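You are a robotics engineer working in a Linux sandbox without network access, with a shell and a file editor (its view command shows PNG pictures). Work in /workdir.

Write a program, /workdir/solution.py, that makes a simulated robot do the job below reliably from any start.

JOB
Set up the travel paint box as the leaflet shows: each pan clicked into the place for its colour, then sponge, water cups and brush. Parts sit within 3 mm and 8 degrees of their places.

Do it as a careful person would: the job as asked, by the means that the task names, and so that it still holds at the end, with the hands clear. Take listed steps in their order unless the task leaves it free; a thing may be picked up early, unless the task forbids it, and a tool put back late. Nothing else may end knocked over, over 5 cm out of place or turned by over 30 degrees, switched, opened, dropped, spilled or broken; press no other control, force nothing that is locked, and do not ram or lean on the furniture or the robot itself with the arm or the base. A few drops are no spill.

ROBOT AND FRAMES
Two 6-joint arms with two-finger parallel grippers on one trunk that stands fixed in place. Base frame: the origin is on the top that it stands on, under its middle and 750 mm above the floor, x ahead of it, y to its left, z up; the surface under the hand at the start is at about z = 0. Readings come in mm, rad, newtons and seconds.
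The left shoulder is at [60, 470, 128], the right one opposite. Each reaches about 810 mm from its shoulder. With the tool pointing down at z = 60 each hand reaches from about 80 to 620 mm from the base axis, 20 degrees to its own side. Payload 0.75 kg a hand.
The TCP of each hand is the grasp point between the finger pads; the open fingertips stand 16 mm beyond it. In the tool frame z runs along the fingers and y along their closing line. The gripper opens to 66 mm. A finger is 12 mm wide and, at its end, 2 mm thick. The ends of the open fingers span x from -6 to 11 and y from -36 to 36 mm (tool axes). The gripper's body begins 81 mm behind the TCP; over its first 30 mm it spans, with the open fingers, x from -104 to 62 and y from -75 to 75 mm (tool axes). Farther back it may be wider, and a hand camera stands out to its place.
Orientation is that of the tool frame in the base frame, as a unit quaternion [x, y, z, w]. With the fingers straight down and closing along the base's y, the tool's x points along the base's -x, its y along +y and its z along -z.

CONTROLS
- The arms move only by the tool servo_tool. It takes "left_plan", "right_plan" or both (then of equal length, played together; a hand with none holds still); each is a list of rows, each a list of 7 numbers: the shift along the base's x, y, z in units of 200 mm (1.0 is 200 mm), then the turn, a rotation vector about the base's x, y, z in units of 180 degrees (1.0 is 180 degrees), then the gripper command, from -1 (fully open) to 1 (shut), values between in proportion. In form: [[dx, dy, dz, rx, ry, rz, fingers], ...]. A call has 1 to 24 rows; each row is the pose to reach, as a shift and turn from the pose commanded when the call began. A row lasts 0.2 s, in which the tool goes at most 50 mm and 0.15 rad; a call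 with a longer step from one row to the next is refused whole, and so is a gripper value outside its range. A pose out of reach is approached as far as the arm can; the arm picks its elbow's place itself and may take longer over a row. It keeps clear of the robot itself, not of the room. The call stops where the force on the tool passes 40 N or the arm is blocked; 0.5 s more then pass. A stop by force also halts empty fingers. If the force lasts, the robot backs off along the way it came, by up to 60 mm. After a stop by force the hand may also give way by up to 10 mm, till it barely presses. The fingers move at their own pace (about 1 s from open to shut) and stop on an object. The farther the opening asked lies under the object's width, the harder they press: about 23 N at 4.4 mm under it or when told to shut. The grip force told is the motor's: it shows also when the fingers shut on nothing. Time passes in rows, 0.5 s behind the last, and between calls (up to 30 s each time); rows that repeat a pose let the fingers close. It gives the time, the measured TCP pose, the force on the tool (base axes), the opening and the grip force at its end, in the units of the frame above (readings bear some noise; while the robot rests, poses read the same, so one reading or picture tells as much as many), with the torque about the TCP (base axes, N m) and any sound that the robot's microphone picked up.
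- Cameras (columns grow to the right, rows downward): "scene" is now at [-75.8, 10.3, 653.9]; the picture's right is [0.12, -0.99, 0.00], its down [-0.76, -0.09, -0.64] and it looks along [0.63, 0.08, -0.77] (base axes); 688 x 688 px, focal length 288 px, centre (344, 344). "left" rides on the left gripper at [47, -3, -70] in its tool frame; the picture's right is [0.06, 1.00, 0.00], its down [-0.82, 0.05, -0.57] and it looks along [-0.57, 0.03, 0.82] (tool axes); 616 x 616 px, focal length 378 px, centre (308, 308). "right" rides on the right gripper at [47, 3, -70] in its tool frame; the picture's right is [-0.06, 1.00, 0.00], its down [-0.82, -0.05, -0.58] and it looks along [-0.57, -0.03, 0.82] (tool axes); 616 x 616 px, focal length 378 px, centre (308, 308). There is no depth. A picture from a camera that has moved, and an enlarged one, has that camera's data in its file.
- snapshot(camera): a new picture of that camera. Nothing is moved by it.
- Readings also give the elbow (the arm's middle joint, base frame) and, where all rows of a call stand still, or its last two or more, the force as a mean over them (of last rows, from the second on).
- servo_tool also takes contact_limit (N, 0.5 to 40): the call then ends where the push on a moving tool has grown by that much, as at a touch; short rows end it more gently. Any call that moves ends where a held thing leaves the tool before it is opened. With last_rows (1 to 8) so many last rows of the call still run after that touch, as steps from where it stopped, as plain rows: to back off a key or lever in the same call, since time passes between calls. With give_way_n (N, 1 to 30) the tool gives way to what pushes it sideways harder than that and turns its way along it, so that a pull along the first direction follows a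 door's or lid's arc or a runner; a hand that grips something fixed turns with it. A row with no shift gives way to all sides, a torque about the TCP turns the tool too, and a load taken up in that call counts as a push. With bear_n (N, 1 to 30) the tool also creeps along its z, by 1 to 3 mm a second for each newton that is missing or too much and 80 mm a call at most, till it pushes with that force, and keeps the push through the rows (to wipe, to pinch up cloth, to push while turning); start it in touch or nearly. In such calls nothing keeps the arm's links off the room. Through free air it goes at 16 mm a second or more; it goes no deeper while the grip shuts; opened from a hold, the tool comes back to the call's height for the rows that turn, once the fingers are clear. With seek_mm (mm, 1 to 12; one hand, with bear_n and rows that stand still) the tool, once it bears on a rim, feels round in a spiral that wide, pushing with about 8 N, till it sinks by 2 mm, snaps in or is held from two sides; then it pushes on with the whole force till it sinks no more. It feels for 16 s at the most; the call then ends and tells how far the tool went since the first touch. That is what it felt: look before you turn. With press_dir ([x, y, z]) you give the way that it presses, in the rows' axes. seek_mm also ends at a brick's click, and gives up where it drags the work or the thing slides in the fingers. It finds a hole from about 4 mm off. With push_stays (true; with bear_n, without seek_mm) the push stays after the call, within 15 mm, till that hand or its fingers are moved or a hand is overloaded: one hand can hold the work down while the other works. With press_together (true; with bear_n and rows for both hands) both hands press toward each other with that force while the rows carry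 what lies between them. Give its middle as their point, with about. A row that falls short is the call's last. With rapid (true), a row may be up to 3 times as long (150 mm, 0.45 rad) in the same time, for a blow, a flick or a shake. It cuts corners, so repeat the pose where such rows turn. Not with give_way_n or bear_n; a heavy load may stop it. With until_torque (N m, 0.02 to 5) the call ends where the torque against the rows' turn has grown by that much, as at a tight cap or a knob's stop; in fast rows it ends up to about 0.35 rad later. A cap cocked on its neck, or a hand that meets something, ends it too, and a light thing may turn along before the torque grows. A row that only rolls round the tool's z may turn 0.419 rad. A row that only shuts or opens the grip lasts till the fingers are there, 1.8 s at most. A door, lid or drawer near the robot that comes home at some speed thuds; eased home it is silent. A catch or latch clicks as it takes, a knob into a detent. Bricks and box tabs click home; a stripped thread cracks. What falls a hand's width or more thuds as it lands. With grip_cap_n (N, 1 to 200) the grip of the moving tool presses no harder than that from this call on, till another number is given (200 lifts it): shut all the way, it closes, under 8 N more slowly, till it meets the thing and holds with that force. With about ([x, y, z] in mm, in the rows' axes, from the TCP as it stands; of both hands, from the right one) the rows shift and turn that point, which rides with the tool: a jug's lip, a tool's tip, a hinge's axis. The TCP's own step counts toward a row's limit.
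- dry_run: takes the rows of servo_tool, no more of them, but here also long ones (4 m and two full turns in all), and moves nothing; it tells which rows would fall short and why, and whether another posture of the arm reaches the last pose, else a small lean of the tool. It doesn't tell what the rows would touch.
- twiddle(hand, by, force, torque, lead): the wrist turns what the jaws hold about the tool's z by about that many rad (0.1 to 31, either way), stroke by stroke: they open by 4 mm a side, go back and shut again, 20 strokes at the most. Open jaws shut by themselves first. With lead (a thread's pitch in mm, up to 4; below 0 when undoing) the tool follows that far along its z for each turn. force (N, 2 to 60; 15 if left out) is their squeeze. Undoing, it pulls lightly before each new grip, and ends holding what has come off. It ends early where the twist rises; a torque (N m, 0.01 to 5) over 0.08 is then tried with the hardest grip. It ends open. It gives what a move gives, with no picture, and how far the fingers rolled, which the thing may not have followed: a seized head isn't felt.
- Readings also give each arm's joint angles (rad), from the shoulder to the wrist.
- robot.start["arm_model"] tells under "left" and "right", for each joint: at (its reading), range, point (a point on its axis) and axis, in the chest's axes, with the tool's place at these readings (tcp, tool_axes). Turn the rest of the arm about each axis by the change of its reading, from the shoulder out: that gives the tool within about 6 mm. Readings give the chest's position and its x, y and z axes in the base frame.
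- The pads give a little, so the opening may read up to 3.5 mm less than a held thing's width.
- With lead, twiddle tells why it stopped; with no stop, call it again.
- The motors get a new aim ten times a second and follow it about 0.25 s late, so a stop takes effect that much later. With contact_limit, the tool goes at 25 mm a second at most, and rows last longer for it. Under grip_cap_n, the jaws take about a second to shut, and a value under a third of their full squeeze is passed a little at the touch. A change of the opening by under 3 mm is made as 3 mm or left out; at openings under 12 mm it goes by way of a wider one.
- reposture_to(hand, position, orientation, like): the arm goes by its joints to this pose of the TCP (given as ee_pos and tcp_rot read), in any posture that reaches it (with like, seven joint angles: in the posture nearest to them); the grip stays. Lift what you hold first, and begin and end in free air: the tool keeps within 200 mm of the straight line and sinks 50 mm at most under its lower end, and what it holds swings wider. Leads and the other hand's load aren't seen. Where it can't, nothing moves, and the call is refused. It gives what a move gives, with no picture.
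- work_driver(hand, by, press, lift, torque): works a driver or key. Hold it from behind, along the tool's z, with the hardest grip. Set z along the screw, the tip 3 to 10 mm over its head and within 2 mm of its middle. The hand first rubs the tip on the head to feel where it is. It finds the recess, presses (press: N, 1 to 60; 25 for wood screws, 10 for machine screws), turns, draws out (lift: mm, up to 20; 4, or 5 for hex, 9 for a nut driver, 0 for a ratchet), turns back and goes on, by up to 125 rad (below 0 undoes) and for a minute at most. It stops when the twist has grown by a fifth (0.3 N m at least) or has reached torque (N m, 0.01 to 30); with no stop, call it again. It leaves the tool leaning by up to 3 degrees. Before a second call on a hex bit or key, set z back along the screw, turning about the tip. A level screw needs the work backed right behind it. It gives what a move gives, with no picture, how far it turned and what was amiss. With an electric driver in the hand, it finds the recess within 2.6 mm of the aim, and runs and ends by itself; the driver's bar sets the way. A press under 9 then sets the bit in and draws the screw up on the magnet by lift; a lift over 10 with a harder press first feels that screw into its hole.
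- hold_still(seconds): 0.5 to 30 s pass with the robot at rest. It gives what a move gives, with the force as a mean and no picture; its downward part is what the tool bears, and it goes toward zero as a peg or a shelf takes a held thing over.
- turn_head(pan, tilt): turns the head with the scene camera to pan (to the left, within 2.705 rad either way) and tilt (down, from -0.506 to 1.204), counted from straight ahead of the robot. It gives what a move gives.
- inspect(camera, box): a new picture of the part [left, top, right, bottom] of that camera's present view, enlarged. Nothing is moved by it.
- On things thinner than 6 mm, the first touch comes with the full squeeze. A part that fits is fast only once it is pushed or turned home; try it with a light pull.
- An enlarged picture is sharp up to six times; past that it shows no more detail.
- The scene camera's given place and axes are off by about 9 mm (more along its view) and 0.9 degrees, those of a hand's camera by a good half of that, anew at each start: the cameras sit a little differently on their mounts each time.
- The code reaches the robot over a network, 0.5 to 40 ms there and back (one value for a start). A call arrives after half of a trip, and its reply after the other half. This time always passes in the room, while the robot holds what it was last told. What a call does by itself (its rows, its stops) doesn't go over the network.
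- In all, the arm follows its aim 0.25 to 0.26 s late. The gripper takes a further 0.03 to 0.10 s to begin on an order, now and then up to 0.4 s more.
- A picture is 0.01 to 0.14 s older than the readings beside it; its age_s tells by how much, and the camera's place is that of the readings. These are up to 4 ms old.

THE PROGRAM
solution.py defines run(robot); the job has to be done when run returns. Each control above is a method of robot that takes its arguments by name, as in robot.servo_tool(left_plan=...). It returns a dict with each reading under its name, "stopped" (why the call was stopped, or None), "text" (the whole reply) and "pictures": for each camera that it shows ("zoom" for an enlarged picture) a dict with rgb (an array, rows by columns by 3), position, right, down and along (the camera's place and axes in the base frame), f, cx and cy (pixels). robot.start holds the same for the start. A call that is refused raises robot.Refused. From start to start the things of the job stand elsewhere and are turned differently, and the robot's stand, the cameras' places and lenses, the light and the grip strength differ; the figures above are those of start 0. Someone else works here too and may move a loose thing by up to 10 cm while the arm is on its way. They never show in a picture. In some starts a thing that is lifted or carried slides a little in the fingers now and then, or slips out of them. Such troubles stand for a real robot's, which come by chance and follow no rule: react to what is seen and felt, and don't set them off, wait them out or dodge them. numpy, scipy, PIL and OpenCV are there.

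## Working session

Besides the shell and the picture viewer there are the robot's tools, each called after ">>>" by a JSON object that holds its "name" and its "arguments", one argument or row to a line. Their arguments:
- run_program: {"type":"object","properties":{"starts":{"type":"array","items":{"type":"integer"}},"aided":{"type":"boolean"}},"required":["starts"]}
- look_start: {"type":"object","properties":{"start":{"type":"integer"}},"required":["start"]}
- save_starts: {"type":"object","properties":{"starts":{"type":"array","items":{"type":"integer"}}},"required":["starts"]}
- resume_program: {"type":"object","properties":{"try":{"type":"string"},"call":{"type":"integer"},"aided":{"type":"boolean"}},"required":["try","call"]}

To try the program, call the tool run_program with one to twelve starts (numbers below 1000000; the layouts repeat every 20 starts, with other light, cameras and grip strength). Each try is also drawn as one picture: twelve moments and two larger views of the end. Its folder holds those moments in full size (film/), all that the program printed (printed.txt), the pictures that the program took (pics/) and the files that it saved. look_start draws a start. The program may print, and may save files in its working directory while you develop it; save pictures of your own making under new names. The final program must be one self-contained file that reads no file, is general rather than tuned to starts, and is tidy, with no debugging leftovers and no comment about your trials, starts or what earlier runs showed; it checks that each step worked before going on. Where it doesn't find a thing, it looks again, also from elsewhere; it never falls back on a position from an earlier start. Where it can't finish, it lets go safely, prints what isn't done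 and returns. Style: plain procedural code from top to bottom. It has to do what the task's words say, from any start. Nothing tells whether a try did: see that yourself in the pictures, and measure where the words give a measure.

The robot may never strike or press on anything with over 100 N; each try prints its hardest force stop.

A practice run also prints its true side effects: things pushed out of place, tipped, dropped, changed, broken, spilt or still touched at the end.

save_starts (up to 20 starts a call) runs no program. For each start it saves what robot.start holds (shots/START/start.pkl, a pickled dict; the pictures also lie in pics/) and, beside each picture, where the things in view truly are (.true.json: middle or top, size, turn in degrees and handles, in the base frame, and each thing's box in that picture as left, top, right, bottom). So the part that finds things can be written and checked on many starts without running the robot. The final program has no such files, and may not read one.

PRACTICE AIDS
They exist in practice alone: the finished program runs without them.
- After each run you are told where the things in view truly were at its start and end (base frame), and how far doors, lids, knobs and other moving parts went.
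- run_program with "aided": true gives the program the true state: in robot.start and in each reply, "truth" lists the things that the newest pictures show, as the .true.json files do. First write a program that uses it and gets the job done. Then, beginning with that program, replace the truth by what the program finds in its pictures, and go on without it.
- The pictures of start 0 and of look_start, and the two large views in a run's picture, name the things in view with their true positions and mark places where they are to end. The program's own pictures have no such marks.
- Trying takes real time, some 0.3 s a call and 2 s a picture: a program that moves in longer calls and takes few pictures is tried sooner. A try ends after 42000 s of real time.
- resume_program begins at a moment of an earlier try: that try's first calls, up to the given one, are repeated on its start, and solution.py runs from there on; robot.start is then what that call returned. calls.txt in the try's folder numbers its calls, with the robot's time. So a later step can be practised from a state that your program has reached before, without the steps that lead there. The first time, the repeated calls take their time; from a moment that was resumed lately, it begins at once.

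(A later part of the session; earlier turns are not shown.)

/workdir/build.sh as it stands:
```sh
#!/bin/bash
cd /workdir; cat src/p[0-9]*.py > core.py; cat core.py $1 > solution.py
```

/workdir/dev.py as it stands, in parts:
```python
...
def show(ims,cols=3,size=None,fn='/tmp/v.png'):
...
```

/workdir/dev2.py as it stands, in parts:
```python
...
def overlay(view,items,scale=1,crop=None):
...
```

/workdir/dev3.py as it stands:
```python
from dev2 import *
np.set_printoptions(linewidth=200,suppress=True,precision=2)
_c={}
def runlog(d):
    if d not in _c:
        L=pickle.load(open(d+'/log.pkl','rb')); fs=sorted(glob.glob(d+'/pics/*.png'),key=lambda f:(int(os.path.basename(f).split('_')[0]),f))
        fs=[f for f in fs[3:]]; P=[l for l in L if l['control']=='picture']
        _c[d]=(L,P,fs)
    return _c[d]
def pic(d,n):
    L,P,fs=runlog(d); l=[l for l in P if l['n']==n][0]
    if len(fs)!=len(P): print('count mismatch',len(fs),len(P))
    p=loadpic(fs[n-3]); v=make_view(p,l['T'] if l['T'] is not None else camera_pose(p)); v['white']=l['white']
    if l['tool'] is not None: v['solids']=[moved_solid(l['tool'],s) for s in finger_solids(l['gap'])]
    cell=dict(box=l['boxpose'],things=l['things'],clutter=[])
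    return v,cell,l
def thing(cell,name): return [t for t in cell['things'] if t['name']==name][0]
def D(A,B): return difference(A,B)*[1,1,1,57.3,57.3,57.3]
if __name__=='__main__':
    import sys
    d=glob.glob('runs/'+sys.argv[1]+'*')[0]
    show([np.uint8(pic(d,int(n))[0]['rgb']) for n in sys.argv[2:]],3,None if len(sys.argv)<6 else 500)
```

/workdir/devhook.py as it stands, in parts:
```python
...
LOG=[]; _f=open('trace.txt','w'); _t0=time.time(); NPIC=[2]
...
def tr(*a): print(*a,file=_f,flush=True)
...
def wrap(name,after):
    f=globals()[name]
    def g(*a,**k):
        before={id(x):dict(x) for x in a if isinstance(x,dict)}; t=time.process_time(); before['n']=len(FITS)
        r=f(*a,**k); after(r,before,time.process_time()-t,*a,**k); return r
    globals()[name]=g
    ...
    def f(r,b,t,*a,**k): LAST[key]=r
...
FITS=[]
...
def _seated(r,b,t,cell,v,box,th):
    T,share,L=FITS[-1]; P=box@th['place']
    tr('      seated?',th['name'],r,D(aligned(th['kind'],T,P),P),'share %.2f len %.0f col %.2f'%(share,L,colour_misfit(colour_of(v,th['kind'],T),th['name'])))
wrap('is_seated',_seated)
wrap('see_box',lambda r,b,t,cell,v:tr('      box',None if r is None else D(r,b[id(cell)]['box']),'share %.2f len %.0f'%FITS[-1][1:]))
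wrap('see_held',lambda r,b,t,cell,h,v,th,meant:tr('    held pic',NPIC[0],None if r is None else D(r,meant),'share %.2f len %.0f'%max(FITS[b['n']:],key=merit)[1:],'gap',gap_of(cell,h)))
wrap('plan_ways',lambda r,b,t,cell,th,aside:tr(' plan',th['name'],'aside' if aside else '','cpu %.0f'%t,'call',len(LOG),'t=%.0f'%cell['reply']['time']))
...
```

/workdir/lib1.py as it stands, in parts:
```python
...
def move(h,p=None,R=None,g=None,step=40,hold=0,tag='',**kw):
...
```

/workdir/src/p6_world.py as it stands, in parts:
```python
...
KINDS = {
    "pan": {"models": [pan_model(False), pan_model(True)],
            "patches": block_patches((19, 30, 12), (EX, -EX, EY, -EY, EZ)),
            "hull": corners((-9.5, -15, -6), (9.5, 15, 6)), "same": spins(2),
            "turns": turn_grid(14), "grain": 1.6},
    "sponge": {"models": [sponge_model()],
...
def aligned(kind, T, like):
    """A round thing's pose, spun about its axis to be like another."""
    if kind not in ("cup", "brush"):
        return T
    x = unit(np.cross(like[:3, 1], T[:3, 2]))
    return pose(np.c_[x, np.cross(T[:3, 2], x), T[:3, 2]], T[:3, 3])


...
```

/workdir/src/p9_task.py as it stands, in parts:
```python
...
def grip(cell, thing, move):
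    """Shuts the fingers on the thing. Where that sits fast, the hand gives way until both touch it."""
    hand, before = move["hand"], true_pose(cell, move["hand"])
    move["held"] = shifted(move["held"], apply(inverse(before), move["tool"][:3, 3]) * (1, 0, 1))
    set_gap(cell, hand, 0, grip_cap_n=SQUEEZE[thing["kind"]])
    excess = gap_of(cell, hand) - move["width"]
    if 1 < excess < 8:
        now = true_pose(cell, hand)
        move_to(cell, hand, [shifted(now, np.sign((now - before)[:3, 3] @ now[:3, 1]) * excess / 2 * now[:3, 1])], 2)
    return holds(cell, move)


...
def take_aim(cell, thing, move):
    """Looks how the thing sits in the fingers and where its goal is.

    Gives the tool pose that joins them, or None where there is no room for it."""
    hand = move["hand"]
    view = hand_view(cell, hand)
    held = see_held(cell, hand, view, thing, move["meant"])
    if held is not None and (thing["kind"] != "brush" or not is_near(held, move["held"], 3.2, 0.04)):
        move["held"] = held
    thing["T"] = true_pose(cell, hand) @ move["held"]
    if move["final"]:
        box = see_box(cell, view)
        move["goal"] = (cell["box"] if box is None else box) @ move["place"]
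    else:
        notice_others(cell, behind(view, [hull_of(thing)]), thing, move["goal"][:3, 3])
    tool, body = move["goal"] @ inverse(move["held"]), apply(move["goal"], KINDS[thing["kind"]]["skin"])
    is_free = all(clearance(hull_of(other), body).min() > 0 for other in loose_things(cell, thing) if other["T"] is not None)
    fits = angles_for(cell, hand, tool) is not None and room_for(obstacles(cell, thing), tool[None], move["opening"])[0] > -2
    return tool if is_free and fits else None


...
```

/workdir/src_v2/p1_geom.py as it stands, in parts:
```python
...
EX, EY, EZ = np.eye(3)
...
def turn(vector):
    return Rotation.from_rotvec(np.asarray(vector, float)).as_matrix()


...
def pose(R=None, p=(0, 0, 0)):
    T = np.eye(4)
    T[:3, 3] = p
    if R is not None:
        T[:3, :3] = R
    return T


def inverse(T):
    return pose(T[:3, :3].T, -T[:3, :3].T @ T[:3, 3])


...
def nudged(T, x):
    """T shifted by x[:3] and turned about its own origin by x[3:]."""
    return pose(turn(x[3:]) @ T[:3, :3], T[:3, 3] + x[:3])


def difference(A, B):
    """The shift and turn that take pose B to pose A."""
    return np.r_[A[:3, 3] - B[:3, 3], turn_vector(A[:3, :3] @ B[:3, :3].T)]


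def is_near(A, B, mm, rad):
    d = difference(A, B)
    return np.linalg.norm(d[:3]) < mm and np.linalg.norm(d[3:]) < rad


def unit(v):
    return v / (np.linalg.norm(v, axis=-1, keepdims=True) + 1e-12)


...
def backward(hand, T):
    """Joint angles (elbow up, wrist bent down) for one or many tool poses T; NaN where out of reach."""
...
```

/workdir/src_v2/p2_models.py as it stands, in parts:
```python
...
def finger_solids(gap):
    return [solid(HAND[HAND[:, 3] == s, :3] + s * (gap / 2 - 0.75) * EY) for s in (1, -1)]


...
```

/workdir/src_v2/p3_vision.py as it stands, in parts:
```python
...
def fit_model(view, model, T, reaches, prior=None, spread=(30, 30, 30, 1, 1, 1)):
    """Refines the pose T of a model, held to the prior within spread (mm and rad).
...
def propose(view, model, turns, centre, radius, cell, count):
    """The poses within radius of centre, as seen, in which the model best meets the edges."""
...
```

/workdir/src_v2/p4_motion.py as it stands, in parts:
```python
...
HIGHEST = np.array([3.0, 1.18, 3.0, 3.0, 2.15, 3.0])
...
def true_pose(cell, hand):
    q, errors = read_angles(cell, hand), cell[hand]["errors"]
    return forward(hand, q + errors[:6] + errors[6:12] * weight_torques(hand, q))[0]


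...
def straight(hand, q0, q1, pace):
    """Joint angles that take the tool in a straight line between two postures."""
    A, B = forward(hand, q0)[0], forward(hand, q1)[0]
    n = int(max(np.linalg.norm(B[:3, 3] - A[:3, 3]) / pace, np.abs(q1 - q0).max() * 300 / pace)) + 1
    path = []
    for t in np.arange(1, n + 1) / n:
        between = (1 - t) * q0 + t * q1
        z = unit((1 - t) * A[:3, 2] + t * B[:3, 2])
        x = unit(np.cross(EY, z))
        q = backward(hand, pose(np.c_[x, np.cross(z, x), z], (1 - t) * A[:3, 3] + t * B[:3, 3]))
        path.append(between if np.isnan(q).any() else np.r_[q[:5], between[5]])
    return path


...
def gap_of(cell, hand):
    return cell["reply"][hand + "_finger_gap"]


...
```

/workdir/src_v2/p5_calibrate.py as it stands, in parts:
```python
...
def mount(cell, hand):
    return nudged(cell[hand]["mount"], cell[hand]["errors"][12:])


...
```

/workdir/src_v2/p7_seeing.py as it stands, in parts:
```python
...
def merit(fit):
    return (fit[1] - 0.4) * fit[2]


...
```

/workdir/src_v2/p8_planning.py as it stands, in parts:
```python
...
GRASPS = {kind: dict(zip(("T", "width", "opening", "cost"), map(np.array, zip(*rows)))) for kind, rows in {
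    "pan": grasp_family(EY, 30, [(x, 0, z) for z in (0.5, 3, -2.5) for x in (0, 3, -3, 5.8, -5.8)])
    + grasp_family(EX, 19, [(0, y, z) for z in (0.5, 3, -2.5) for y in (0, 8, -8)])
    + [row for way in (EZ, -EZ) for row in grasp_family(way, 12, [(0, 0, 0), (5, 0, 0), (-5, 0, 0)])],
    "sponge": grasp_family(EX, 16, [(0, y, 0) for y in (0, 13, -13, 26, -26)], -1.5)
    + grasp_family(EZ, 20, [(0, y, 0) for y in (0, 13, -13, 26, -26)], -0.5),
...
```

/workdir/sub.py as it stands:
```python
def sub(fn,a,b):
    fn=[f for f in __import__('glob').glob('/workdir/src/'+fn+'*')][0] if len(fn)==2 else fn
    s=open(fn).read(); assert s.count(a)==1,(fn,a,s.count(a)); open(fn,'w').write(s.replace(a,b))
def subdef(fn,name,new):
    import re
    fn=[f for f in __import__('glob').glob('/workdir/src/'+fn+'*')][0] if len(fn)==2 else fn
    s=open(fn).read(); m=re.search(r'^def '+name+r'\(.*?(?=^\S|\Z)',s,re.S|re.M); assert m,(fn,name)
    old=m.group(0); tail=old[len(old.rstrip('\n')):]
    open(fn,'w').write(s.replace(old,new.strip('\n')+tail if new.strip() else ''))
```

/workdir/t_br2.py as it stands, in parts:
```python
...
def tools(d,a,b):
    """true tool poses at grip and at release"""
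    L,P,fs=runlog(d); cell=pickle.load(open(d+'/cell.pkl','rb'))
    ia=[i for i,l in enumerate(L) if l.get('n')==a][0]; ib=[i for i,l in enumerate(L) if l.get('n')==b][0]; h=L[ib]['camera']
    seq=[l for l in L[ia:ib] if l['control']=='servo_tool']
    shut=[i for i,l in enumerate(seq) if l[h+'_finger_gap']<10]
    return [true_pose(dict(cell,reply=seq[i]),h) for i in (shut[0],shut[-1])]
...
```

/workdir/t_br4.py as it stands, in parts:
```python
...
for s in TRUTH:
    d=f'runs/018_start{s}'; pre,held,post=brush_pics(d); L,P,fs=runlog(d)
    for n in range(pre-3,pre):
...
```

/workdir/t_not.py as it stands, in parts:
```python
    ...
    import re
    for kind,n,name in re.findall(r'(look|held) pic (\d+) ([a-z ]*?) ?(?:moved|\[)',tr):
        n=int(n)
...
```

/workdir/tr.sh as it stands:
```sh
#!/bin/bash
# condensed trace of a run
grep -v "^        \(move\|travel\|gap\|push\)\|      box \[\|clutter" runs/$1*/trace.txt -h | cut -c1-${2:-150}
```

```bash
cd /workdir && ./tr.sh 018_start44 | grep -A12 "plan green" | head -24; echo; grep -A45 "plan sponge" runs/018_start48/trace.txt | grep -v "box \[" | cut -c1-220 | head -60; echo;  ./tr.sh 018_start46 | grep -A8 "plan white" | head -24
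```

```text
 plan green  cpu 0 call 347 t=784
    look pic 97 green moved [ 0.8  2.   0.3  7.1 -5.3  3.2] at [173.6 -93.2  14.2] tilt 23 share 0.95 len 200 col 0.12
  PICK green left w30 o43 tilt 19>10 final cost 3.1 gap 29.0
    held pic 98 [-0.3 -0.1 -0.7 -0.1 -0.1 -0.1] share 0.92 len 193 gap 29.0
    held pic 99 [-0.2 -0.  -0.9  0.1  0.  -0. ] share 0.96 len 196 gap 29.0
      seated? green False [0.1 0.7 1.3 6.5 0.2 0.1] share 0.74 len 211 col 0.17
    look pic 100 green moved [   0.5   -0.2   -0.4    0.4   -1.9 -179.9] at [261.6 104.6  22.4] tilt 0 share 0.83 len 240 col 0.18
      seated? green True [ 0.2 -0.4  1.   1.3  0.1  0.2] share 0.91 len 177 col 0.21
    look pic 101 green SEATED
      !! call 365 t=817 stopped None heard snap
  CLICK green True
== INSTALL green True cpu 2 real 890
 plan blue  cpu 8 call 366 t=819

 plan sponge  cpu 4 call 345 t=713
        travel left True [-0.4 -1.   0.9 -0.3 -0.1  0.1]
    look pic 96 sponge moved [ 1.6  0.  -0.2  0.4 -1.3 -0. ] at [173.9 210.6   8.2] tilt 90 share 0.94 len 180 col 0.13
        gap 27 -> 27.4 0.1
        move True [ 0.6 -1.  -0.5 -0.1  0.1 -0.1] F [ 1.  -1.5  1.4] z 21
        gap 0 -> 16.1 4.6
        move True [ 1.  -1.   1.4 -0.2 -0.3  0.1] F [-1.   0.4 -3.2] z 46
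  PICK sponge left w20 o27 tilt 30>60 [344.7 247.9  51. ] cost 25.7 gap 15.2
        travel left True [ 1.8  0.8 -1.   0.3  0.1  0.1]
    held pic 97 [  2.7  -0.1   1.4   0.2 -18.   -0.2] share 0.60 len 68 gap 15.2
        move True [ 0.2 -1.1  0.2 -0.1 -0.3 -0.1] F [1.5 1.7 4.2] z 43
        gap 26 -> 26.2 0.0
        move True [-1.   0.  -0.2  0.2 -0.3 -0.3] F [-1.1 -0.8 -2.3] z 76
    look pic 98 sponge NOT THERE share 0.51 len 76 col 0.97
        travel left True [-0.1 -0.4 -1.3 -0.1  0.1 -0.1]
identify pic 106 missing [] cpu 5
  clutter 10 [('sponge', [345.0, 213.0, 21.0], 89), ('back cup', [547.0, -290.0, 27.0], 0), ('front cup', [417.0, -248.0, 27.0], 0), ('brush', [477.0, -214.0, 28.0], 90)]
 plan sponge  cpu 4 call 369 t=756
        travel left True [ 1.9  0.5  0.9 -0.1 -0.1  0.1]
    look pic 107 sponge moved [ 0.5 -2.7  0.6  0.1 -1.5 -0.2] at [345.6 209.9  22.1] tilt 90 share 0.89 len 148 col 0.12
        gap 33 -> 33.2 0.1
        move True [ 0.5  0.7  0.2 -0.2  0.2  0.1] F [ 0.9 -1.1  1.6] z 37
        gap 0 -> 15.6 7.4
        move True [ 0.1 -1.1  0.2 -0.3  0.2  0.2] F [-0.2 -0.1 -2. ] z 62
  PICK sponge left w20 o33 tilt 40>50 [344.6 247.9  51. ] cost 21.4 gap 15.4
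        travel left True [-0.1 -0.2 -1.6  0.2 -0.2 -0.2]
    held pic 108 [-1.4 -0.5 -0.9 -1.9  0.6 -1.5] share 0.60 len 99 gap 15.4
        move True [-0.1 -0.4  1.7 -0.   0.1 -0.1] F [ 3.6 -2.5  6.9] z 58
        gap 26 -> 26.2 0.0
        move True [ 0.8  0.3 -1.1  0.2 -0.1 -0. ] F [-0.9 -0.4 -2.4] z 92
    look pic 109 sponge moved [   0.2   -0.1    1.     0.2   -0.3 -179.7] at [344.7 247.4  52.3] tilt 90 share 0.92 len 108 col 0.12
 plan sponge  cpu 4 call 383 t=794
      !! call 384 ['left hand out of reach, approached as far as the arm can: row 19 (row 19: joint 5 at its end (1 is at the shoulder); short by 1.0 mm and 0.052 rad)']
      !! call 385 ['left hand out of reach, approached as far as the arm can: row 1 (row 1: joint 5 at its end (1 is at the shoulder); short by 13.0 mm and 0.0 rad)']
        travel left False [  4.8  13.9  65.3 -40.5  62.2 -19.2]
  PICK sponge FAILED
 plan sponge  cpu 4 call 386 t=804
        travel left True [-0.1 -0.3 -0.7 -0.1 -0.3 -0.4]
    look pic 110 sponge moved [  -0.6   -0.3   -0.6    0.1   -0.2 -179.9] at [344.1 247.2  51.7] tilt 90 share 0.90 len 128 col 0.19
        gap 29 -> 29.3 0.1
        move True [ 0.5  0.5  0.2  0.2 -0.1 -0.1] F [0.2 0.1 2.8] z 70
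        gap 0 -> 12.7 5.5
        move True [ 0.4  0.2  0.3  0.3 -0.2 -0.1] F [-0.5  0.  -3.2] z 95
  PICK sponge left w16 o29 tilt 60>30 final cost 10.2 gap 12.5
        travel left True [ 0.5 -0.2  0.6 -0.   0.2  0.2]
    held pic 111 [  3.    0.5   2.7   0.6 -21.5   0.1] share 0.62 len 110 gap 12.5
        move True [-1.6  0.4 -0.5  0.2  0.2 -0.2] F [-2.6  4.7  0.2] z 60
    held pic 112 [  5.9   0.2   2.5   0.2 -15.8  -0.2] share 0.80 len 117 gap 12.5
        move True [-1.4 -0.8 -0.1  0.1  0.2  0. ] F [-0.5  0.2  3.4] z 48
        gap 22 -> 21.7 0.0
        move True [-1.1 -0.8  0.1  0.   0.3 -0.1] F [-0.8  0.1 -2.9] z 83
      seated? sponge True [ 0.4 -0.2  0.3  0.5 -0.5 -0.2] share 0.95 len 165 col 0.06
    look pic 113 sponge SEATED
== INSTALL sponge True cpu 24 real 899
        travel left True [-1.3 -0.1 -0.5 -0.1  0.3  0.1]
      seated? purple True [-0.2  0.1 -0.3 -0.3  1.6 -0.6] share 0.80 len 162 col 0.09
      seated? red True [-0.3  0.1  0.2  0.4 -0.   0. ] share 0.85 len 163 col 0.10
      seated? yellow True [-0.6  0.   0.8 -0.  -0.1 -0.1] share 0.89 len 163 col 0.22
      seated? pink True [-0.7  0.   0.4 -0.8  1.3 -0.2] share 0.83 len 162 col 0.06
      seated? orange True [-0.8  0.   0.7 -0.4  1.7 -0.4] share 0.89 len 162 col 0.11

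 plan white  cpu 5 call 204 t=452
    look pic 66 white NOT THERE share 0.39 len 77 col 0.20
  PICK white FAILED
identify pic 74 missing [] cpu 36
 plan white  cpu 5 call 217 t=472
    look pic 75 white moved [-0.7  1.5  0.5  1.1  1.   0.2] at [ 347.1 -180.3   19.7] tilt 1 share 0.94 len 213 col 0.12
  PICK white right w30 o43 tilt 1>0 [124.8 -27.9   6. ] cost 6.2 gap 29.2
    held pic 76 [-0.   0.2 -1.   0.  -5.8 -0.7] share 0.79 len 182 gap 29.2
    look pic 77 white moved [  0.6   1.3  -1.7  -0.1   1.3 179.3] at [125.3 -26.4   6.6] tilt 1 share 0.94 len 212 col 0.05
 plan white  cpu 0 call 230 t=530
    look pic 78 white moved [   0.5   -0.2   -0.1    0.3    0.5 -179.9] at [125.8 -26.6   6.5] tilt 1 share 0.95 len 213 col 0.10
  PICK white left w30 o43 tilt 1>0 final cost 0.1 gap 29.2
    held pic 79 [-1.3  0.  -0.5  0.4  0.3 -0.1] share 0.87 len 173 gap 29.2
    held pic 80 [-1.2 -0.  -0.6  0.1  0.8 -0.2] share 0.91 len 152 gap 29.2
      seated? white True [ 0.1 -0.4  1.1  1.5 -0.9 -0.6] share 0.96 len 185 col 0.04
    look pic 81 white SEATED
      seated? white True [ 0.1 -0.4  1.   1.4 -1.5 -0.4] share 0.95 len 143 col 0.07
    look pic 82 white SEATED
```

```bash
cd /workdir && export OMP_NUM_THREADS=1 OPENBLAS_NUM_THREADS=1 && ./build.sh devhook.py && python - <<'E'
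from dev3 import *
d='runs/018_start48'; L,P,fs=runlog(d)
for i in (382,383,384):
    l=L[i]
    if l['control']!='servo_tool': print(i,l['control']); continue
    rows=np.array(l['args']['left_plan']); A=l['aim']['left']
    print(i,l['left_joint angles'])
    if i==383:
        A0=L[381]['aim']['left'] if 'aim' in L[381] else [x for x in L[:383] if 'aim' in x][-1]['aim']['left']
        k=np.array((200,200,200,np.pi,np.pi,np.pi))
        for r in rows: T=nudged(A0,r[:6]*k); print(backward('left',T),T[:3,3])
E
python dev3.py 018_start48 97 98 108 109 111 112
```

```text
382 picture
383 [0.663, 0.543, 0.0, 1.178, 0.026, 2.189, 1.382]
[0.44 0.63 1.37 0.45 1.91 0.42] [356.4  240.99  82.22]
[0.44 0.6  1.36 0.46 1.95 0.44] [355.4  241.85 102.11]
[0.44 0.57 1.34 0.46 2.   0.46] [354.4  242.73 121.98]
[0.44 0.55 1.31 0.47 2.05 0.48] [353.39 243.61 141.86]
[0.44 0.55 1.31 0.47 2.05 0.48] [353.39 243.61 141.86]
[0.45 0.55 1.31 0.45 2.05 0.55] [352.26 243.43 141.31]
[0.46 0.55 1.3  0.42 2.05 0.62] [351.23 243.25 140.9 ]
[0.48 0.57 1.29 0.4  2.06 0.69] [351.33 242.61 133.32]
[0.49 0.59 1.28 0.37 2.06 0.76] [351.38 241.99 125.85]
[0.51 0.59 1.28 0.34 2.06 0.83] [350.39 241.87 125.45]
[0.52 0.59 1.27 0.31 2.06 0.9 ] [349.51 241.71 125.24]
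[0.54 0.59 1.27 0.28 2.07 0.97] [348.51 241.59 124.82]
[0.55 0.59 1.27 0.25 2.07 1.04] [347.64 241.43 124.62]
[0.57 0.58 1.26 0.21 2.07 1.11] [346.63 241.31 124.19]
[0.59 0.58 1.26 0.18 2.07 1.18] [345.76 241.14 124.  ]
[0.61 0.58 1.26 0.14 2.07 1.25] [344.75 241.03 123.55]
[0.63 0.58 1.26 0.11 2.07 1.32] [343.87 240.84 123.38]
[0.65 0.58 1.27 0.07 2.07 1.39] [341.95 241.43 121.91]
[0.67 0.58 1.27 0.03 2.07 1.47] [340.19 241.98 120.74]
[ 0.69  0.58  1.28 -0.01  2.07  1.54] [339.2  241.91 120.28]
[ 0.71  0.58  1.28 -0.05  2.07  1.61] [338.35 241.75 120.1 ]
[ 0.73  0.55  1.3  -0.08  2.06  1.68] [337.01 242.06 126.37]
[ 0.75  0.53  1.31 -0.12  2.05  1.75] [335.75 242.39 132.87]
[ 0.77  0.53  1.32 -0.16  2.04  1.82] [334.81 242.35 132.35]
384 [0.665, 0.543, 0.0, 1.178, 0.023, 2.189, 1.388]
```

View /tmp/v.png

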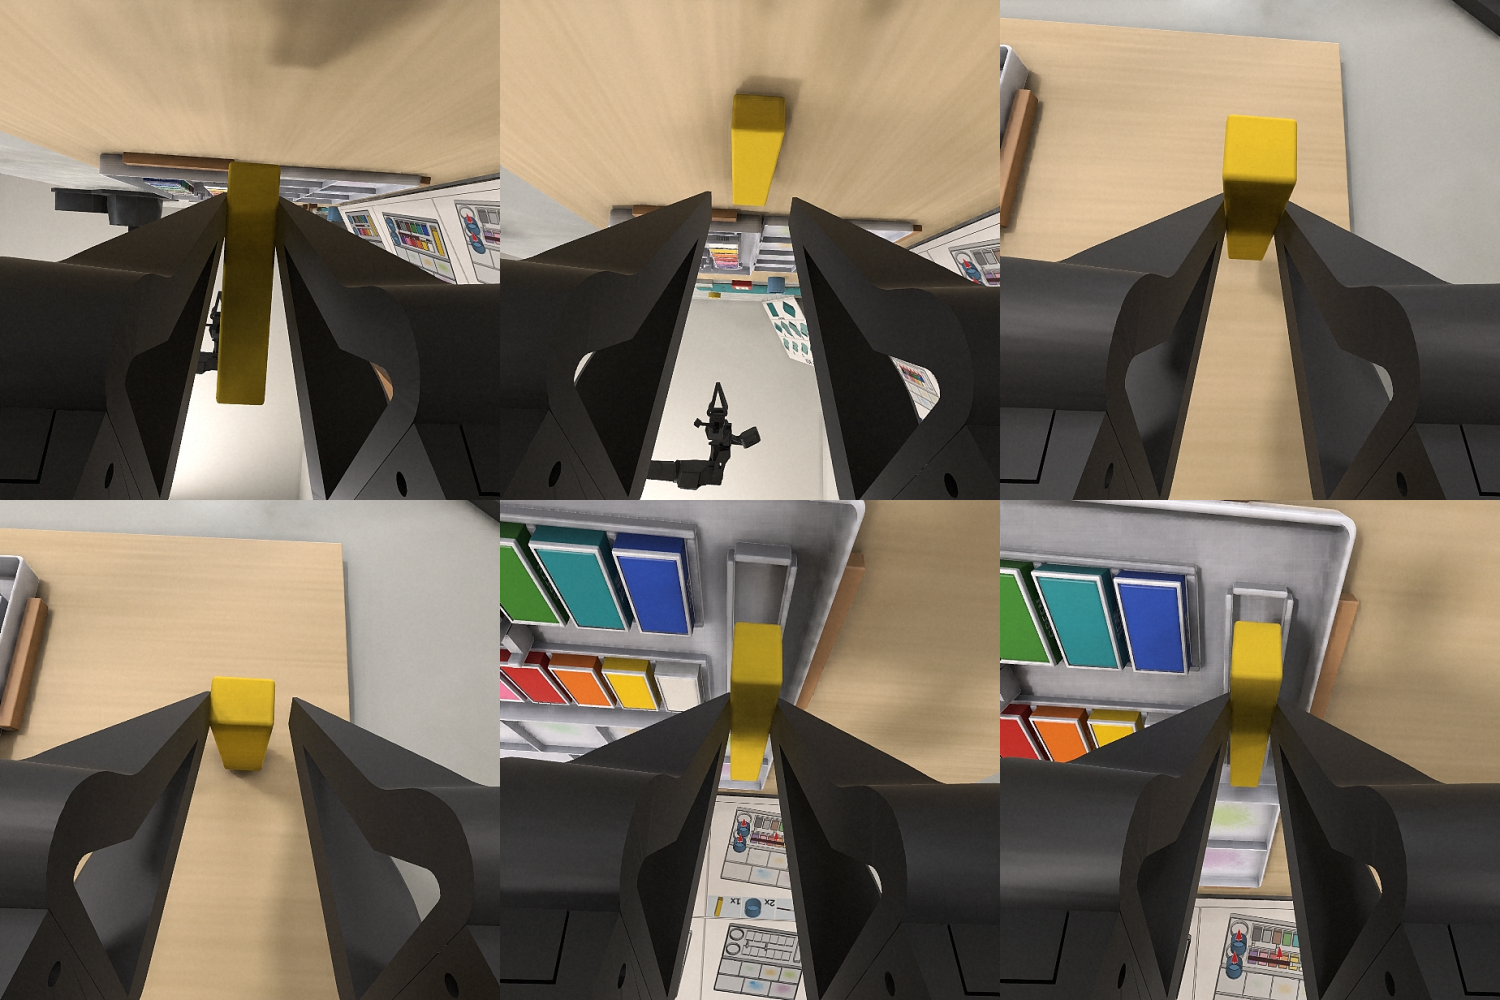

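```bash
cd /workdir && export OMP_NUM_THREADS=1 OPENBLAS_NUM_THREADS=1 && cat > t_sp.py <<'E'
from dev3 import *
d='runs/018_start48'; L,P,fs=runlog(d); ims=[]
for n,dd in ((97,[2.7,-0.1,1.4,0.2,-18,-0.2]),(111,[3,.5,2.7,.6,-21.5,.1]),(112,[5.9,.2,2.5,.2,-15.8,-.2])):
    v,cell,l=pic(d,n); v2,c2,l2=pic(d,n+1); th=thing(c2,'sponge'); H=inverse(l['tool'])@th['T']
    x=np.array(dd)/[1,1,1,57.3,57.3,57.3]; meant=nudged(H,-x)
    if n==97:
        g=GRASPS['sponge']; print(H[:3,3])
    v=dict(v,T=l['mount'],solids=finger_solids(l['gap']))
    M=th['model']; 
    print(n,H[:3,3],H[:3,1],'meant',meant[:3,3])
    for a in (-.1,0,.1,.2,.3,.4):
        T,q,Ln=fit_model(v,M,pose(turn(-a*EY)@meant[:3,:3],meant[:3,3]),2.6*np.array([2,1.2,.7,.4,.3]),meant,(3,.4,3,.02,.3,.02)); print('   ',a,D(T,meant),'%.2f %.0f'%(q,Ln))
    ims.append(overlay(v,[(M,H,(255,0,0)),(M,meant,(0,0,255))],2)[250:1100,400:830])
show(ims,3)
E
timeout 300 python t_sp.py
```

```text
[ 6.62 -1.74 20.32]
97 [ 6.62 -1.74 20.32] [0.86 0.01 0.51] meant [ 3.92 -1.64 18.92]
    -0.1 [  2.48  -0.1    0.7    0.31 -14.76  -0.82] 0.22 120
    0 [  2.49  -0.1    0.7    0.3  -14.73  -0.82] 0.22 120
    0.1 [  2.48  -0.1    0.71   0.3  -14.73  -0.83] 0.21 120
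    0.2 [  2.41  -0.15   0.07   0.24 -14.6   -0.85] 0.23 119
    0.3 [ -0.58   0.08   0.71   0.32 -17.92  -0.42] 0.23 115
    0.4 [  0.85  -0.16  -0.72   0.18 -17.03  -0.62] 0.23 119
111 [-4.22  0.55 26.74] [ 0.99  0.   -0.15] meant [-7.22  0.05 24.04]
    -0.1 [ 1.45  0.22 -1.09  0.47  0.83  0.39] 0.58 99
    0 [ 0.82  0.24  0.43  0.54 -0.11 -0.11] 0.54 99
    0.1 [ 1.02  0.26 -3.99  0.29 -2.55 -0.37] 0.65 98
    0.2 [ -2.72   0.28   2.25  -0.13 -11.82  -0.89] 0.62 105
    0.3 [ -2.7    0.26   2.18  -0.21 -11.76  -0.91] 0.60 105
    0.4 [  0.84   0.3    1.23   0.88 -28.15   0.51] 0.57 112
112 [-2.37 -0.88 37.29] [ 0.99  0.   -0.15] meant [-8.27 -1.08 34.79]
    -0.1 [ 1.5   0.05 -1.59  0.5   9.25 -0.12] 0.58 98
    0 [ 1.76  0.06 -2.13  0.39  9.44 -0.39] 0.66 100
    0.1 [-2.18  0.58 -2.66  1.01 -4.1   0.01] 0.75 107
    0.2 [  4.04   0.42  -2.75   0.51 -13.91   0.38] 0.68 123
    0.3 [  4.04   0.42  -2.74   0.51 -13.92   0.38] 0.68 123
    0.4 [ -0.32   0.23  -2.05   0.11 -24.37   0.71] 0.53 126
```

View /tmp/v.png

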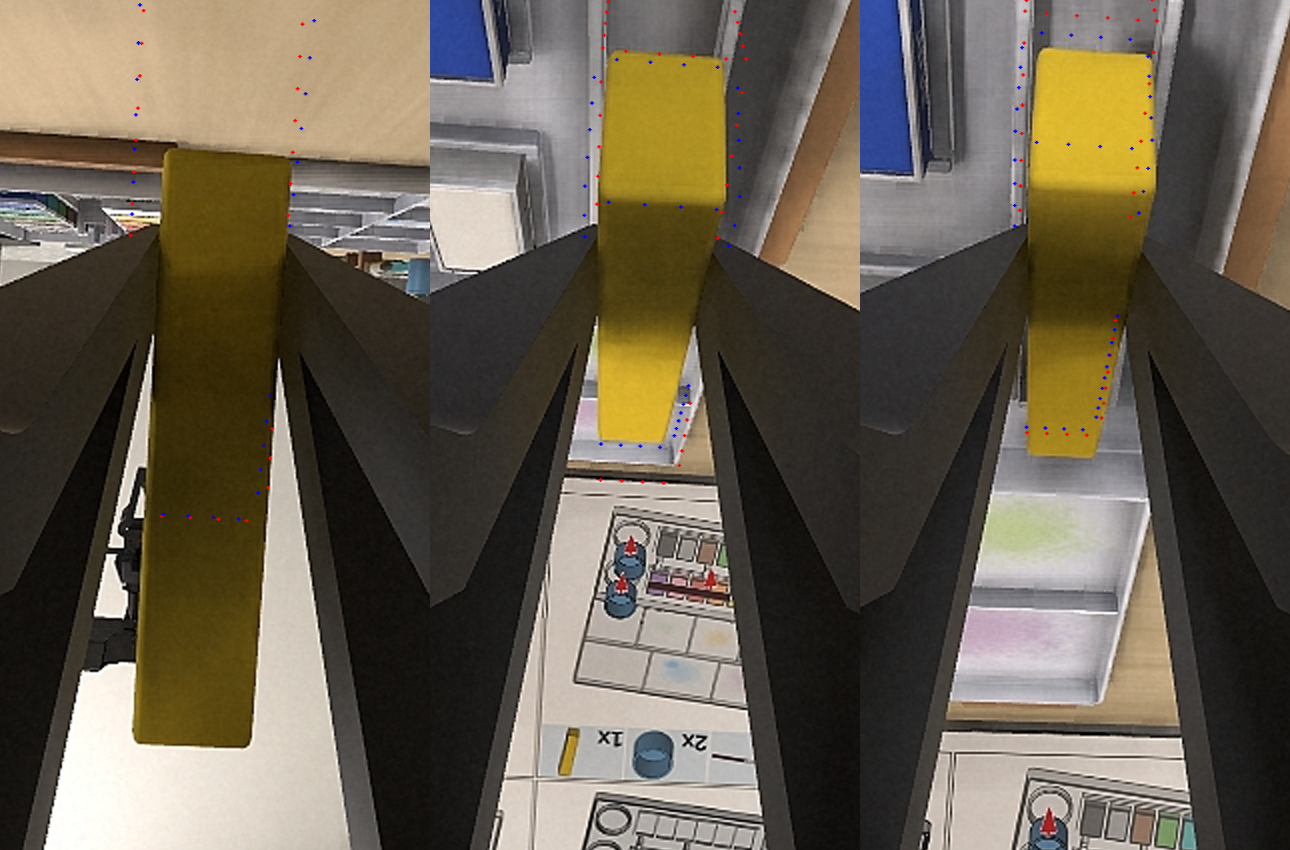

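```bash
cd /workdir && export OMP_NUM_THREADS=1 OPENBLAS_NUM_THREADS=1 && cat > t_sp.py <<'E'
from dev3 import *
import re
G=GRASPS['sponge']; ims=[]
def squeezed(M,axis,k):
    M=M.copy(); M[:,:3]*=1+(k-1)*np.abs(axis); return M
for s in (48,42,44,46,47,49):
  d=f'runs/018_start{s}'; t=open(d+'/trace.txt').read(); t=t[t.index(' plan sponge'):]; t=t[:t.index('== INSTALL')]
  L,P,fs=runlog(d); cellf=pickle.load(open(d+'/cell.pkl','rb'))
  last=None
  for kind,n in re.findall(r'(look|held) pic (\d+)',t):
    n=int(n)
    if kind=='look': last=n; first=True; continue
    v,cell,l=pic(d,n); h=l['camera']; th=thing(cell,'sponge')
    if first:
        ia=[i for i,x in enumerate(L) if x.get('n')==last][0]; seq=[x for x in L[ia:] if x['control']=='servo_tool']
        g=[x for x in seq if 'grip_cap_n' in x['args']][0]; meant=inverse(true_pose(dict(cellf,reply=g),h))@th['T']
        ax=np.round(meant[1,:3]); meant[1,3]=0; x=unit(np.cross(meant[:3,:3]@ax,EY)); 
        meant[:3,:3]=turn(x*np.arccos(min(1,(meant[:3,:3]@ax)[1])))@meant[:3,:3]; first=False
    w=np.abs(ax)@(16,76,20); out=[]
    for extra in (0,.8,1.6,2.4,w-l['gap']):
        M=squeezed(th['model'],ax,(l['gap']+extra)/w)
        vv=dict(v,T=l['mount'],solids=finger_solids(l['gap']))
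        turns=np.array([turn(a*EY)@meant[:3,:3] for a in np.arange(-.6,.61,.04)])
        fits=[fit_model(vv,M,T,2.6*np.array([2,1.2,.7,.4,.3]),meant,(3,.4,3,.02,.3,.02)) for T in propose(vv,M,turns,meant[:3,3],14,2.6,4)+[meant]]
        T,q,Ln=max(fits,key=merit); out.append('%.1f: %s %.2f/%.0f'%(extra,D(T,meant)[[0,2,4]].round(1),q,Ln))
    print(s,n,w,l['gap'],*out)
E
timeout 500 python t_sp.py
```

```text
48 97 20.0 15.2 0.0: [ 0.9 -1.7  3.4] 0.90/133 0.8: [ 0.2  0.2 -1.7] 0.92/127 1.6: [ 0.2  1.5 -7.3] 0.81/112 2.4: [  0.5   2.  -11.3] 0.92/89 4.8: [-9.4 -1.3 16.7] 0.52/90
48 108 20.0 15.4 0.0: [-0.6  0.3  0.9] 0.93/111 0.8: [-1.4  1.9  0.4] 0.86/108 1.6: [-1.9  3.3 -0.3] 0.74/106 2.4: [-1.5  2.6 -0.1] 0.59/104 4.6: [-0.8  0.7  0.8] 0.50/99
48 111 16.0 12.5 0.0: [ 1.4 -1.8  1. ] 0.90/115 0.8: [ 0.2  0.7 -0.3] 0.91/114 1.6: [ 0.2  0.7 -0.3] 0.82/106 2.4: [ 0.1  1.  -0.4] 0.76/103 3.5: [  3.    3.8 -20. ] 0.60/116
48 112 16.0 12.5 0.0: [ 0.8 -2.7 -2.2] 0.90/118 0.8: [-0.4 -0.6 -3.1] 0.79/115 1.6: [ 0.2 -1.6 -2.7] 0.84/107 2.4: [  3.9  -1.7 -21.5] 0.73/112 3.5: [  5.4   2.4 -15.9] 0.80/117
42 111 16.0 12.6 0.0: [ 2.2 -1.8 -1.6] 0.91/131 0.8: [ 1.8  1.1 -7.5] 0.82/125 1.6: [1.2 4.5 4.8] 0.77/125 2.4: [  1.4   2.7 -10.9] 0.74/109 3.4: [  1.1   4.9 -17.6] 0.72/113
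42 112 16.0 12.6 0.0: [ 0.1 -1.2  1.1] 0.83/130 0.8: [ 0.6  1.1 -4.5] 0.82/128 1.6: [-0.3  3.9 -9.7] 0.79/118 2.4: [ -0.7   5.7 -14.1] 0.81/116 3.4: [-0.   2.9 -7.6] 0.67/107
44 112 16.0 12.0 0.0: [ 1.7 -2.5  1.3] 0.92/133 0.8: [ 0.3  0.8 -2.7] 0.89/126 1.6: [-0.4  3.5 -7.5] 0.84/122 2.4: [-0.3  2.9 -6.4] 0.87/115 4.0: [  0.9   4.4 -13.8] 0.80/99
44 113 16.0 12.0 0.0: [-0.1 -1.3  2.2] 0.84/131 0.8: [ 0.2  1.2 -3.3] 0.87/126 1.6: [-0.5  3.9 -8.4] 0.82/122 2.4: [  0.2  -2.6 -25.8] 0.73/104 4.0: [ -0.1  -2.8 -23.3] 0.85/97
46 119 16.0 12.2 0.0: [ 5.1 -3.7 -2. ] 0.92/116 0.8: [ 0.8  0.1 -2.7] 0.90/112 1.6: [ 0.9 -0.6 -1.6] 0.92/97 2.4: [ 0.9  1.8 -6.4] 0.91/94 3.8: [  0.2   5.2 -13.7] 0.87/96
46 120 16.0 12.2 0.0: [ 1.2 -2.4  1.4] 0.85/132 0.8: [ 0.8  0.3 -3.2] 0.90/112 1.6: [ 0.9 -0.9 -1. ] 0.82/109 2.4: [ 0.9  0.2 -3.2] 0.82/94 3.8: [  0.7   3.9 -11.5] 0.83/96
47 101 16.0 13.0 0.0: [ 1.3 -2.7  2.7] 0.91/129 0.8: [-0.1  0.2 -0.5] 0.86/122 1.6: [1.4 5.4 2.6] 0.80/126 2.4: [-0.8  4.4 -8.5] 0.76/120 3.0: [ -0.8   5.6 -11.7] 0.75/114
47 102 16.0 13.0 0.0: [-0.  -1.1  1.7] 0.87/129 0.8: [-0.3  1.3 -2.5] 0.87/123 1.6: [-0.7  3.6 -6.8] 0.81/126 2.4: [-0.2  0.7 -1.4] 0.84/112 3.0: [-0.5  2.2 -4.1] 0.78/118
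49 100 16.0 12.2 0.0: [ 4.  -4.7  0.3] 0.94/129 0.8: [ 1.8 -1.3 -2.8] 0.90/126 1.6: [ 1.7  1.1 -8.2] 0.84/113 2.4: [  1.1   3.1 -12. ] 0.85/111 3.8: [2.5 7.9 6. ] 0.75/125
49 101 16.0 12.2 0.0: [ 1.7 -3.4  1.6] 0.89/125 0.8: [ 1.8 -0.8 -3.7] 0.89/127 1.6: [ 1.6  1.4 -8.6] 0.90/110 2.4: [  0.9   3.6 -13. ] 0.89/111 3.8: [ 5.3  4.4 -0.4] 0.74/111
```

```bash
cd /workdir && export OMP_NUM_THREADS=1 OPENBLAS_NUM_THREADS=1 && python - <<'E'
from sub import *
subdef('p9','see_held','''
def see_held(cell, view, thing, move):
    """The pose in the tool's frame of the held thing, which may have slid from the one meant; or None."""
    model, grain, meant, gap = thing["model"], KINDS[thing["kind"]]["grain"], move["meant"], gap_of(cell, move["hand"])
    if thing["kind"] == "sponge":
        squash = np.abs(meant[1, :3]) * (1 - (gap + 0.5) / move["width"])
        model = np.c_[model[:, :3] * (1 - squash), model[:, 3:]]
    view = dict(view, T=mount(cell, move["hand"]), solids=finger_solids(gap))
    turns = np.array([turn(a * EY) @ meant[:3, :3] for a in np.arange(-0.6, 0.61, 0.04)])
    fits = [fit_model(view, model, T, grain * np.array([2, 1.2, 0.7, 0.4, 0.3]), meant, (3, 0.4, 3, 0.02, 0.3, 0.02))
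            for T in propose(view, model, turns, meant[:3, 3], 14, grain, 4) + [meant]]
    T, share, _ = max(fits, key=merit)
    return aligned(thing["kind"], T, meant) if share > 0.45 else None
''')
sub('p9','see_held(cell, hand, view, thing, move["meant"])','see_held(cell, view, thing, move)')
sub('p4','np.r_[q[:5], between[5]])','np.minimum(np.r_[q[:5], between[5]], HIGHEST))')
sub('devhook.py',"""lambda r,b,t,cell,h,v,th,meant:tr('    held pic',NPIC[0],None if r is None else D(r,meant),'share %.2f len %.0f'%max(FITS[b['n']:],key=merit)[1:],'gap',gap_of(cell,h)))""",
"""lambda r,b,t,cell,v,th,m:(LOG[-1].update(held=r,move=dict(m)),tr('    held pic',NPIC[0],None if r is None else D(r,m['meant']),'share %.2f len %.0f'%max(FITS[b['n']:],key=merit)[1:],'gap',gap_of(cell,m['hand']))))""")
sub('devhook.py',"""    T,share,L=FITS[-1]; P=box@th['place']
    tr('      seated?',th['name'],r,""","""    P=box@th['place']; T,share,L=max(FITS[b['n']:],key=lambda f:merit(f)-np.linalg.norm(difference(f[0],P)))
    tr('      seated?',th['name'],r is not None and is_near(r,P,1.7 if th['kind']=='brush' else 2.3,.1),""")
sub('devhook.py',"wrap('is_seated',_seated)","wrap('see_placed',_seated)")
E
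for s in 42 44 46 47 48 49; do awk '/ plan back cup/{f=1} / plan brush/{f=0} f' runs/018_start$s*/trace.txt | grep "held pic\|PICK" | cut -c1-120; done; grep -h "held pic" runs/018*/trace.txt | sed 's/.*\[//; s/\].*gap/ /' | awk '$7>17 && $7<30 {for(i=1;i<=6;i++){s[i]+=$i; q[i]+=$i*$i}; n++} END{for(i=1;i<=6;i++) printf "%.2f+-%.2f ", s[i]/n, sqrt(q[i]/n-(s[i]/n)^2); print n}'
```

```text
  PICK back cup right w34 o47 tilt 10>10 final cost 0.7 gap 32.5
    held pic 116 [ 0.6 -0.  -0.6  0.  -0.  -0. ] share 0.89 len 189 gap 32.5
    held pic 117 [ 0.6 -0.  -0.7  0.1 -0.  -0. ] share 0.87 len 189 gap 32.5
  PICK front cup right w34 o47 tilt 0>0 final cost 0.2 gap 33.1
    held pic 120 [-0.  -0.  -1.3 -0.  -0.   0. ] share 0.85 len 185 gap 33.1
    held pic 121 [ 0.  -0.  -1.4 -0.  -0.   0. ] share 0.85 len 185 gap 33.1
  PICK back cup right w34 o47 tilt 10>10 final cost 0.9 gap 33.2
    held pic 117 [-1.4 -0.  -1.5  0.1 -0.3 -0. ] share 0.84 len 176 gap 33.2
    held pic 118 [-1.3 -0.  -1.6  0.1 -0.3 -0. ] share 0.84 len 178 gap 33.2
  PICK front cup right w34 o47 tilt 10>10 final cost 0.8 gap 33.2
    held pic 121 [-0.7  0.  -1.  -0.2 -0.3  0. ] share 0.83 len 179 gap 33.2
    held pic 122 [-0.7  0.  -1.  -0.2 -0.3  0. ] share 0.85 len 179 gap 33.2
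  PICK back cup right w34 o47 tilt 10>10 final cost 0.7 gap 33.5
    held pic 124 [-1.5 -0.  -1.   0.  -0.2 -0. ] share 0.89 len 188 gap 33.5
    held pic 125 [-1.5 -0.  -1.  -0.  -0.2  0. ] share 0.90 len 188 gap 33.5
  PICK front cup right w34 o47 tilt 0>0 final cost 0.5 gap 33.1
    held pic 128 [ 0.7 -0.  -2.3  0.   0.   0. ] share 0.82 len 189 gap 33.1
    held pic 129 [ 0.7 -0.  -2.3  0.   0.   0. ] share 0.87 len 189 gap 33.1
  PICK back cup right w34 o47 tilt 10>10 final cost 0.7 gap 32.5
    held pic 106 [-1.2  0.  -0.9  0.  -0.1 -0. ] share 0.84 len 182 gap 32.5
    held pic 107 [-1.1  0.  -0.9 -0.  -0.1  0. ] share 0.82 len 182 gap 32.5
  PICK front cup right w34 o47 tilt 0>0 final cost 0.3 gap 33.0
    held pic 110 [ 0.3  0.  -1.5 -0.1 -0.1  0. ] share 0.75 len 188 gap 33.0
    held pic 111 [ 0.4  0.  -1.7 -0.2 -0.1  0. ] share 0.80 len 188 gap 33.0
  PICK back cup right w34 o47 tilt 0>0 final cost 0.4 gap 33.2
    held pic 116 [ 0.2  0.1 -4.5 -0.1  0.  -0. ] share 0.76 len 190 gap 33.2
    held pic 117 [ 0.3  0.1 -4.6 -0.1  0.1 -0. ] share 0.86 len 189 gap 33.2
  PICK front cup right w34 o47 tilt 0>0 final cost 0.0 gap 33.2
    held pic 120 [-0.5  0.  -3.4 -0.  -0.2  0. ] share 0.78 len 187 gap 33.1
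    held pic 121 [-0.4  0.  -3.5 -0.1 -0.1  0. ] share 0.86 len 187 gap 33.1
  PICK back cup right w34 o47 tilt 0>0 final cost 0.2 gap 33.6
    held pic 105 [ 0.6 -0.  -0.7  0.1  0.   0. ] share 0.81 len 191 gap 33.6
    held pic 106 [ 0.6 -0.  -0.7  0.1  0.1  0. ] share 0.87 len 191 gap 33.6
  PICK front cup right w34 o47 tilt 0>0 final cost 0.1 gap 33.2
    held pic 109 [-0.8 -0.  -3.6 -0.  -0.2  0. ] share 0.81 len 182 gap 33.2
    held pic 110 [-0.8 -0.  -3.6 -0.  -0.2  0. ] share 0.87 len 182 gap 33.2
-0.35+-0.80 -0.00+-0.07 -0.73+-0.92 0.01+-0.17 0.04+-2.00 -0.01+-0.17 167
```

```bash
cd /workdir && for s in 48 49; do awk '/ plan back cup/{f=1} /== CHECK/{if(f)exit} f' runs/018_start$s*/trace.txt | grep -v "travel\|box \[" | cut -c1-130 | head -28; done
```

```text
 plan back cup  cpu 0 call 405 t=847
    look pic 115 back cup moved [-0.9 -0.6  0.6 -0.  -0.5 98.7] at [ 545.9 -290.8   28. ] tilt 0 share 0.72 len 221 col 0.22
        gap 47 -> 47.3 0.1
        move True [ 0.5 -0.4 -1.6 -0.1  0.   0.1] F [0.7 0.8 1.8] z 46
        gap 0 -> 33.2 8.8
        move True [-1.9 -0.1 -2.1  0.1 -0.1 -0. ] F [-0.6  1.3 -2.8] z 71
  PICK back cup right w34 o47 tilt 0>0 final cost 0.4 gap 33.2
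    held pic 116 [ 0.2  0.1 -4.5 -0.1  0.  -0. ] share 0.76 len 190 gap 33.2
        move True [ 1.4  0.8  0.2  0.2  0.1 -0.1] F [0.9 0.4 1.1] z 54
    held pic 117 [ 0.3  0.1 -4.6 -0.1  0.1 -0. ] share 0.86 len 189 gap 33.2
        move True [ 0.8 -0.4  1.2  0.1 -0.2  0.1] F [1.8 0.8 5.8] z 42
        gap 40 -> 40.5 0.1
        move True [ 0.1 -0.4 -0.4 -0.   0.1 -0.1] F [ 0.4  0.5 -2.1] z 78
      seated? back cup True [ 0.6 -0.4 -0.2 -0.2  0.7 -0. ] share 0.87 len 181 col 0.20
    look pic 118 back cup SEATED
== INSTALL back cup True cpu 1 real 930
 plan front cup  cpu 0 call 420 t=876
    look pic 119 front cup moved [ -0.4   0.7   0.6  -0.   -0.5 100.5] at [ 416.3 -247.3   27.9] tilt 0 share 0.87 len 221 col 0.2
        gap 47 -> 47.3 0.0
        move True [ 0.3 -0.8 -0.7  0.1 -0.2 -0.1] F [0.9 0.  2. ] z 46
        gap 0 -> 33.2 7.6
        move True [ 0.3  0.4 -0.4 -0.   0.1  0.1] F [-0.7  0.3 -3.3] z 71
  PICK front cup right w34 o47 tilt 0>0 final cost 0.0 gap 33.2
    held pic 120 [-0.5  0.  -3.4 -0.  -0.2  0. ] share 0.78 len 187 gap 33.1
        move True [ 0.8 -0.7 -0.2  0.  -0.  -0.2] F [0.5 1.4 1.6] z 55
    held pic 121 [-0.4  0.  -3.5 -0.1 -0.1  0. ] share 0.86 len 187 gap 33.1
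        move True [ 0.8  0.9  1.1  0.  -0.1 -0.1] F [ 1.2 -0.7  6.5] z 44
        gap 40 -> 39.9 0.1
 plan back cup  cpu 0 call 372 t=785
    look pic 104 back cup moved [ 0.5  1.9  0.4 -0.1 -0.3  6.9] at [ 194.9 -233.    27.5] tilt 0 share 0.89 len 220 col 0.12
        gap 47 -> 46.5 0.2
        move True [ 0.3  0.8  0.2  0.1 -0.1  0.4] F [-0.1 -0.1  2.1] z 46
        gap 0 -> 33.6 5.3
        move True [-0.1  0.2  1.1 -0.  -0.1  0.4] F [-1.   0.3 -3.2] z 71
  PICK back cup right w34 o47 tilt 0>0 final cost 0.2 gap 33.6
    held pic 105 [ 0.6 -0.  -0.7  0.1  0.   0. ] share 0.81 len 191 gap 33.6
        move True [ 0.3 -0.7 -0.3 -0.1  0.  -0. ] F [0.1 0.1 1.2] z 57
    held pic 106 [ 0.6 -0.  -0.7  0.1  0.1  0. ] share 0.87 len 191 gap 33.6
        move True [ 0.3  0.2  2.   0.2 -0.2  0.1] F [-1.8 -1.6  4.7] z 46
        gap 40 -> 39.5 0.0
        move True [ 0.1  0.4  0.2  0.  -0.  -0.2] F [ 0.1  0.1 -2.4] z 80
      seated? back cup True [ 0.3  0.2 -0.  -0.1  0.6 -0. ] share 0.90 len 180 col 0.18
    look pic 107 back cup SEATED
== INSTALL back cup True cpu 1 real 841
 plan front cup  cpu 0 call 386 t=807
    look pic 108 front cup moved [-0.7  0.2  0.1 -0.1 -0.3 -3.1] at [ 424.3 -186.6   27.3] tilt 0 share 0.90 len 220 col 0.15
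        gap 47 -> 46.5 0.0
        move True [ 0.4  0.  -0.  -0.1 -0.1  0.1] F [-0.1  0.4  2.1] z 45
        gap 0 -> 33.2 9.4
        move True [-0.5 -0.3  0.4 -0.2  0.1  0.1] F [ 1.   0.3 -2.7] z 70
  PICK front cup right w34 o47 tilt 0>0 final cost 0.1 gap 33.2
    held pic 109 [-0.8 -0.  -3.6 -0.  -0.2  0. ] share 0.81 len 182 gap 33.2
        move True [-0.1 -0.3  0.1 -0.1  0.3 -0.4] F [ 0.3 -0.1  1.5] z 54
    held pic 110 [-0.8 -0.  -3.6 -0.  -0.2  0. ] share 0.87 len 182 gap 33.2
        move True [ 0.3  0.4  1.8  0.2 -0.   0.1] F [ 0.1 -0.6  6. ] z 43
        gap 40 -> 40.2 0.1
```

```bash
cd /workdir && export OMP_NUM_THREADS=1 OPENBLAS_NUM_THREADS=1 && ./build.sh devhook.py && python -c "import solution"
```

```text
(no output)
```

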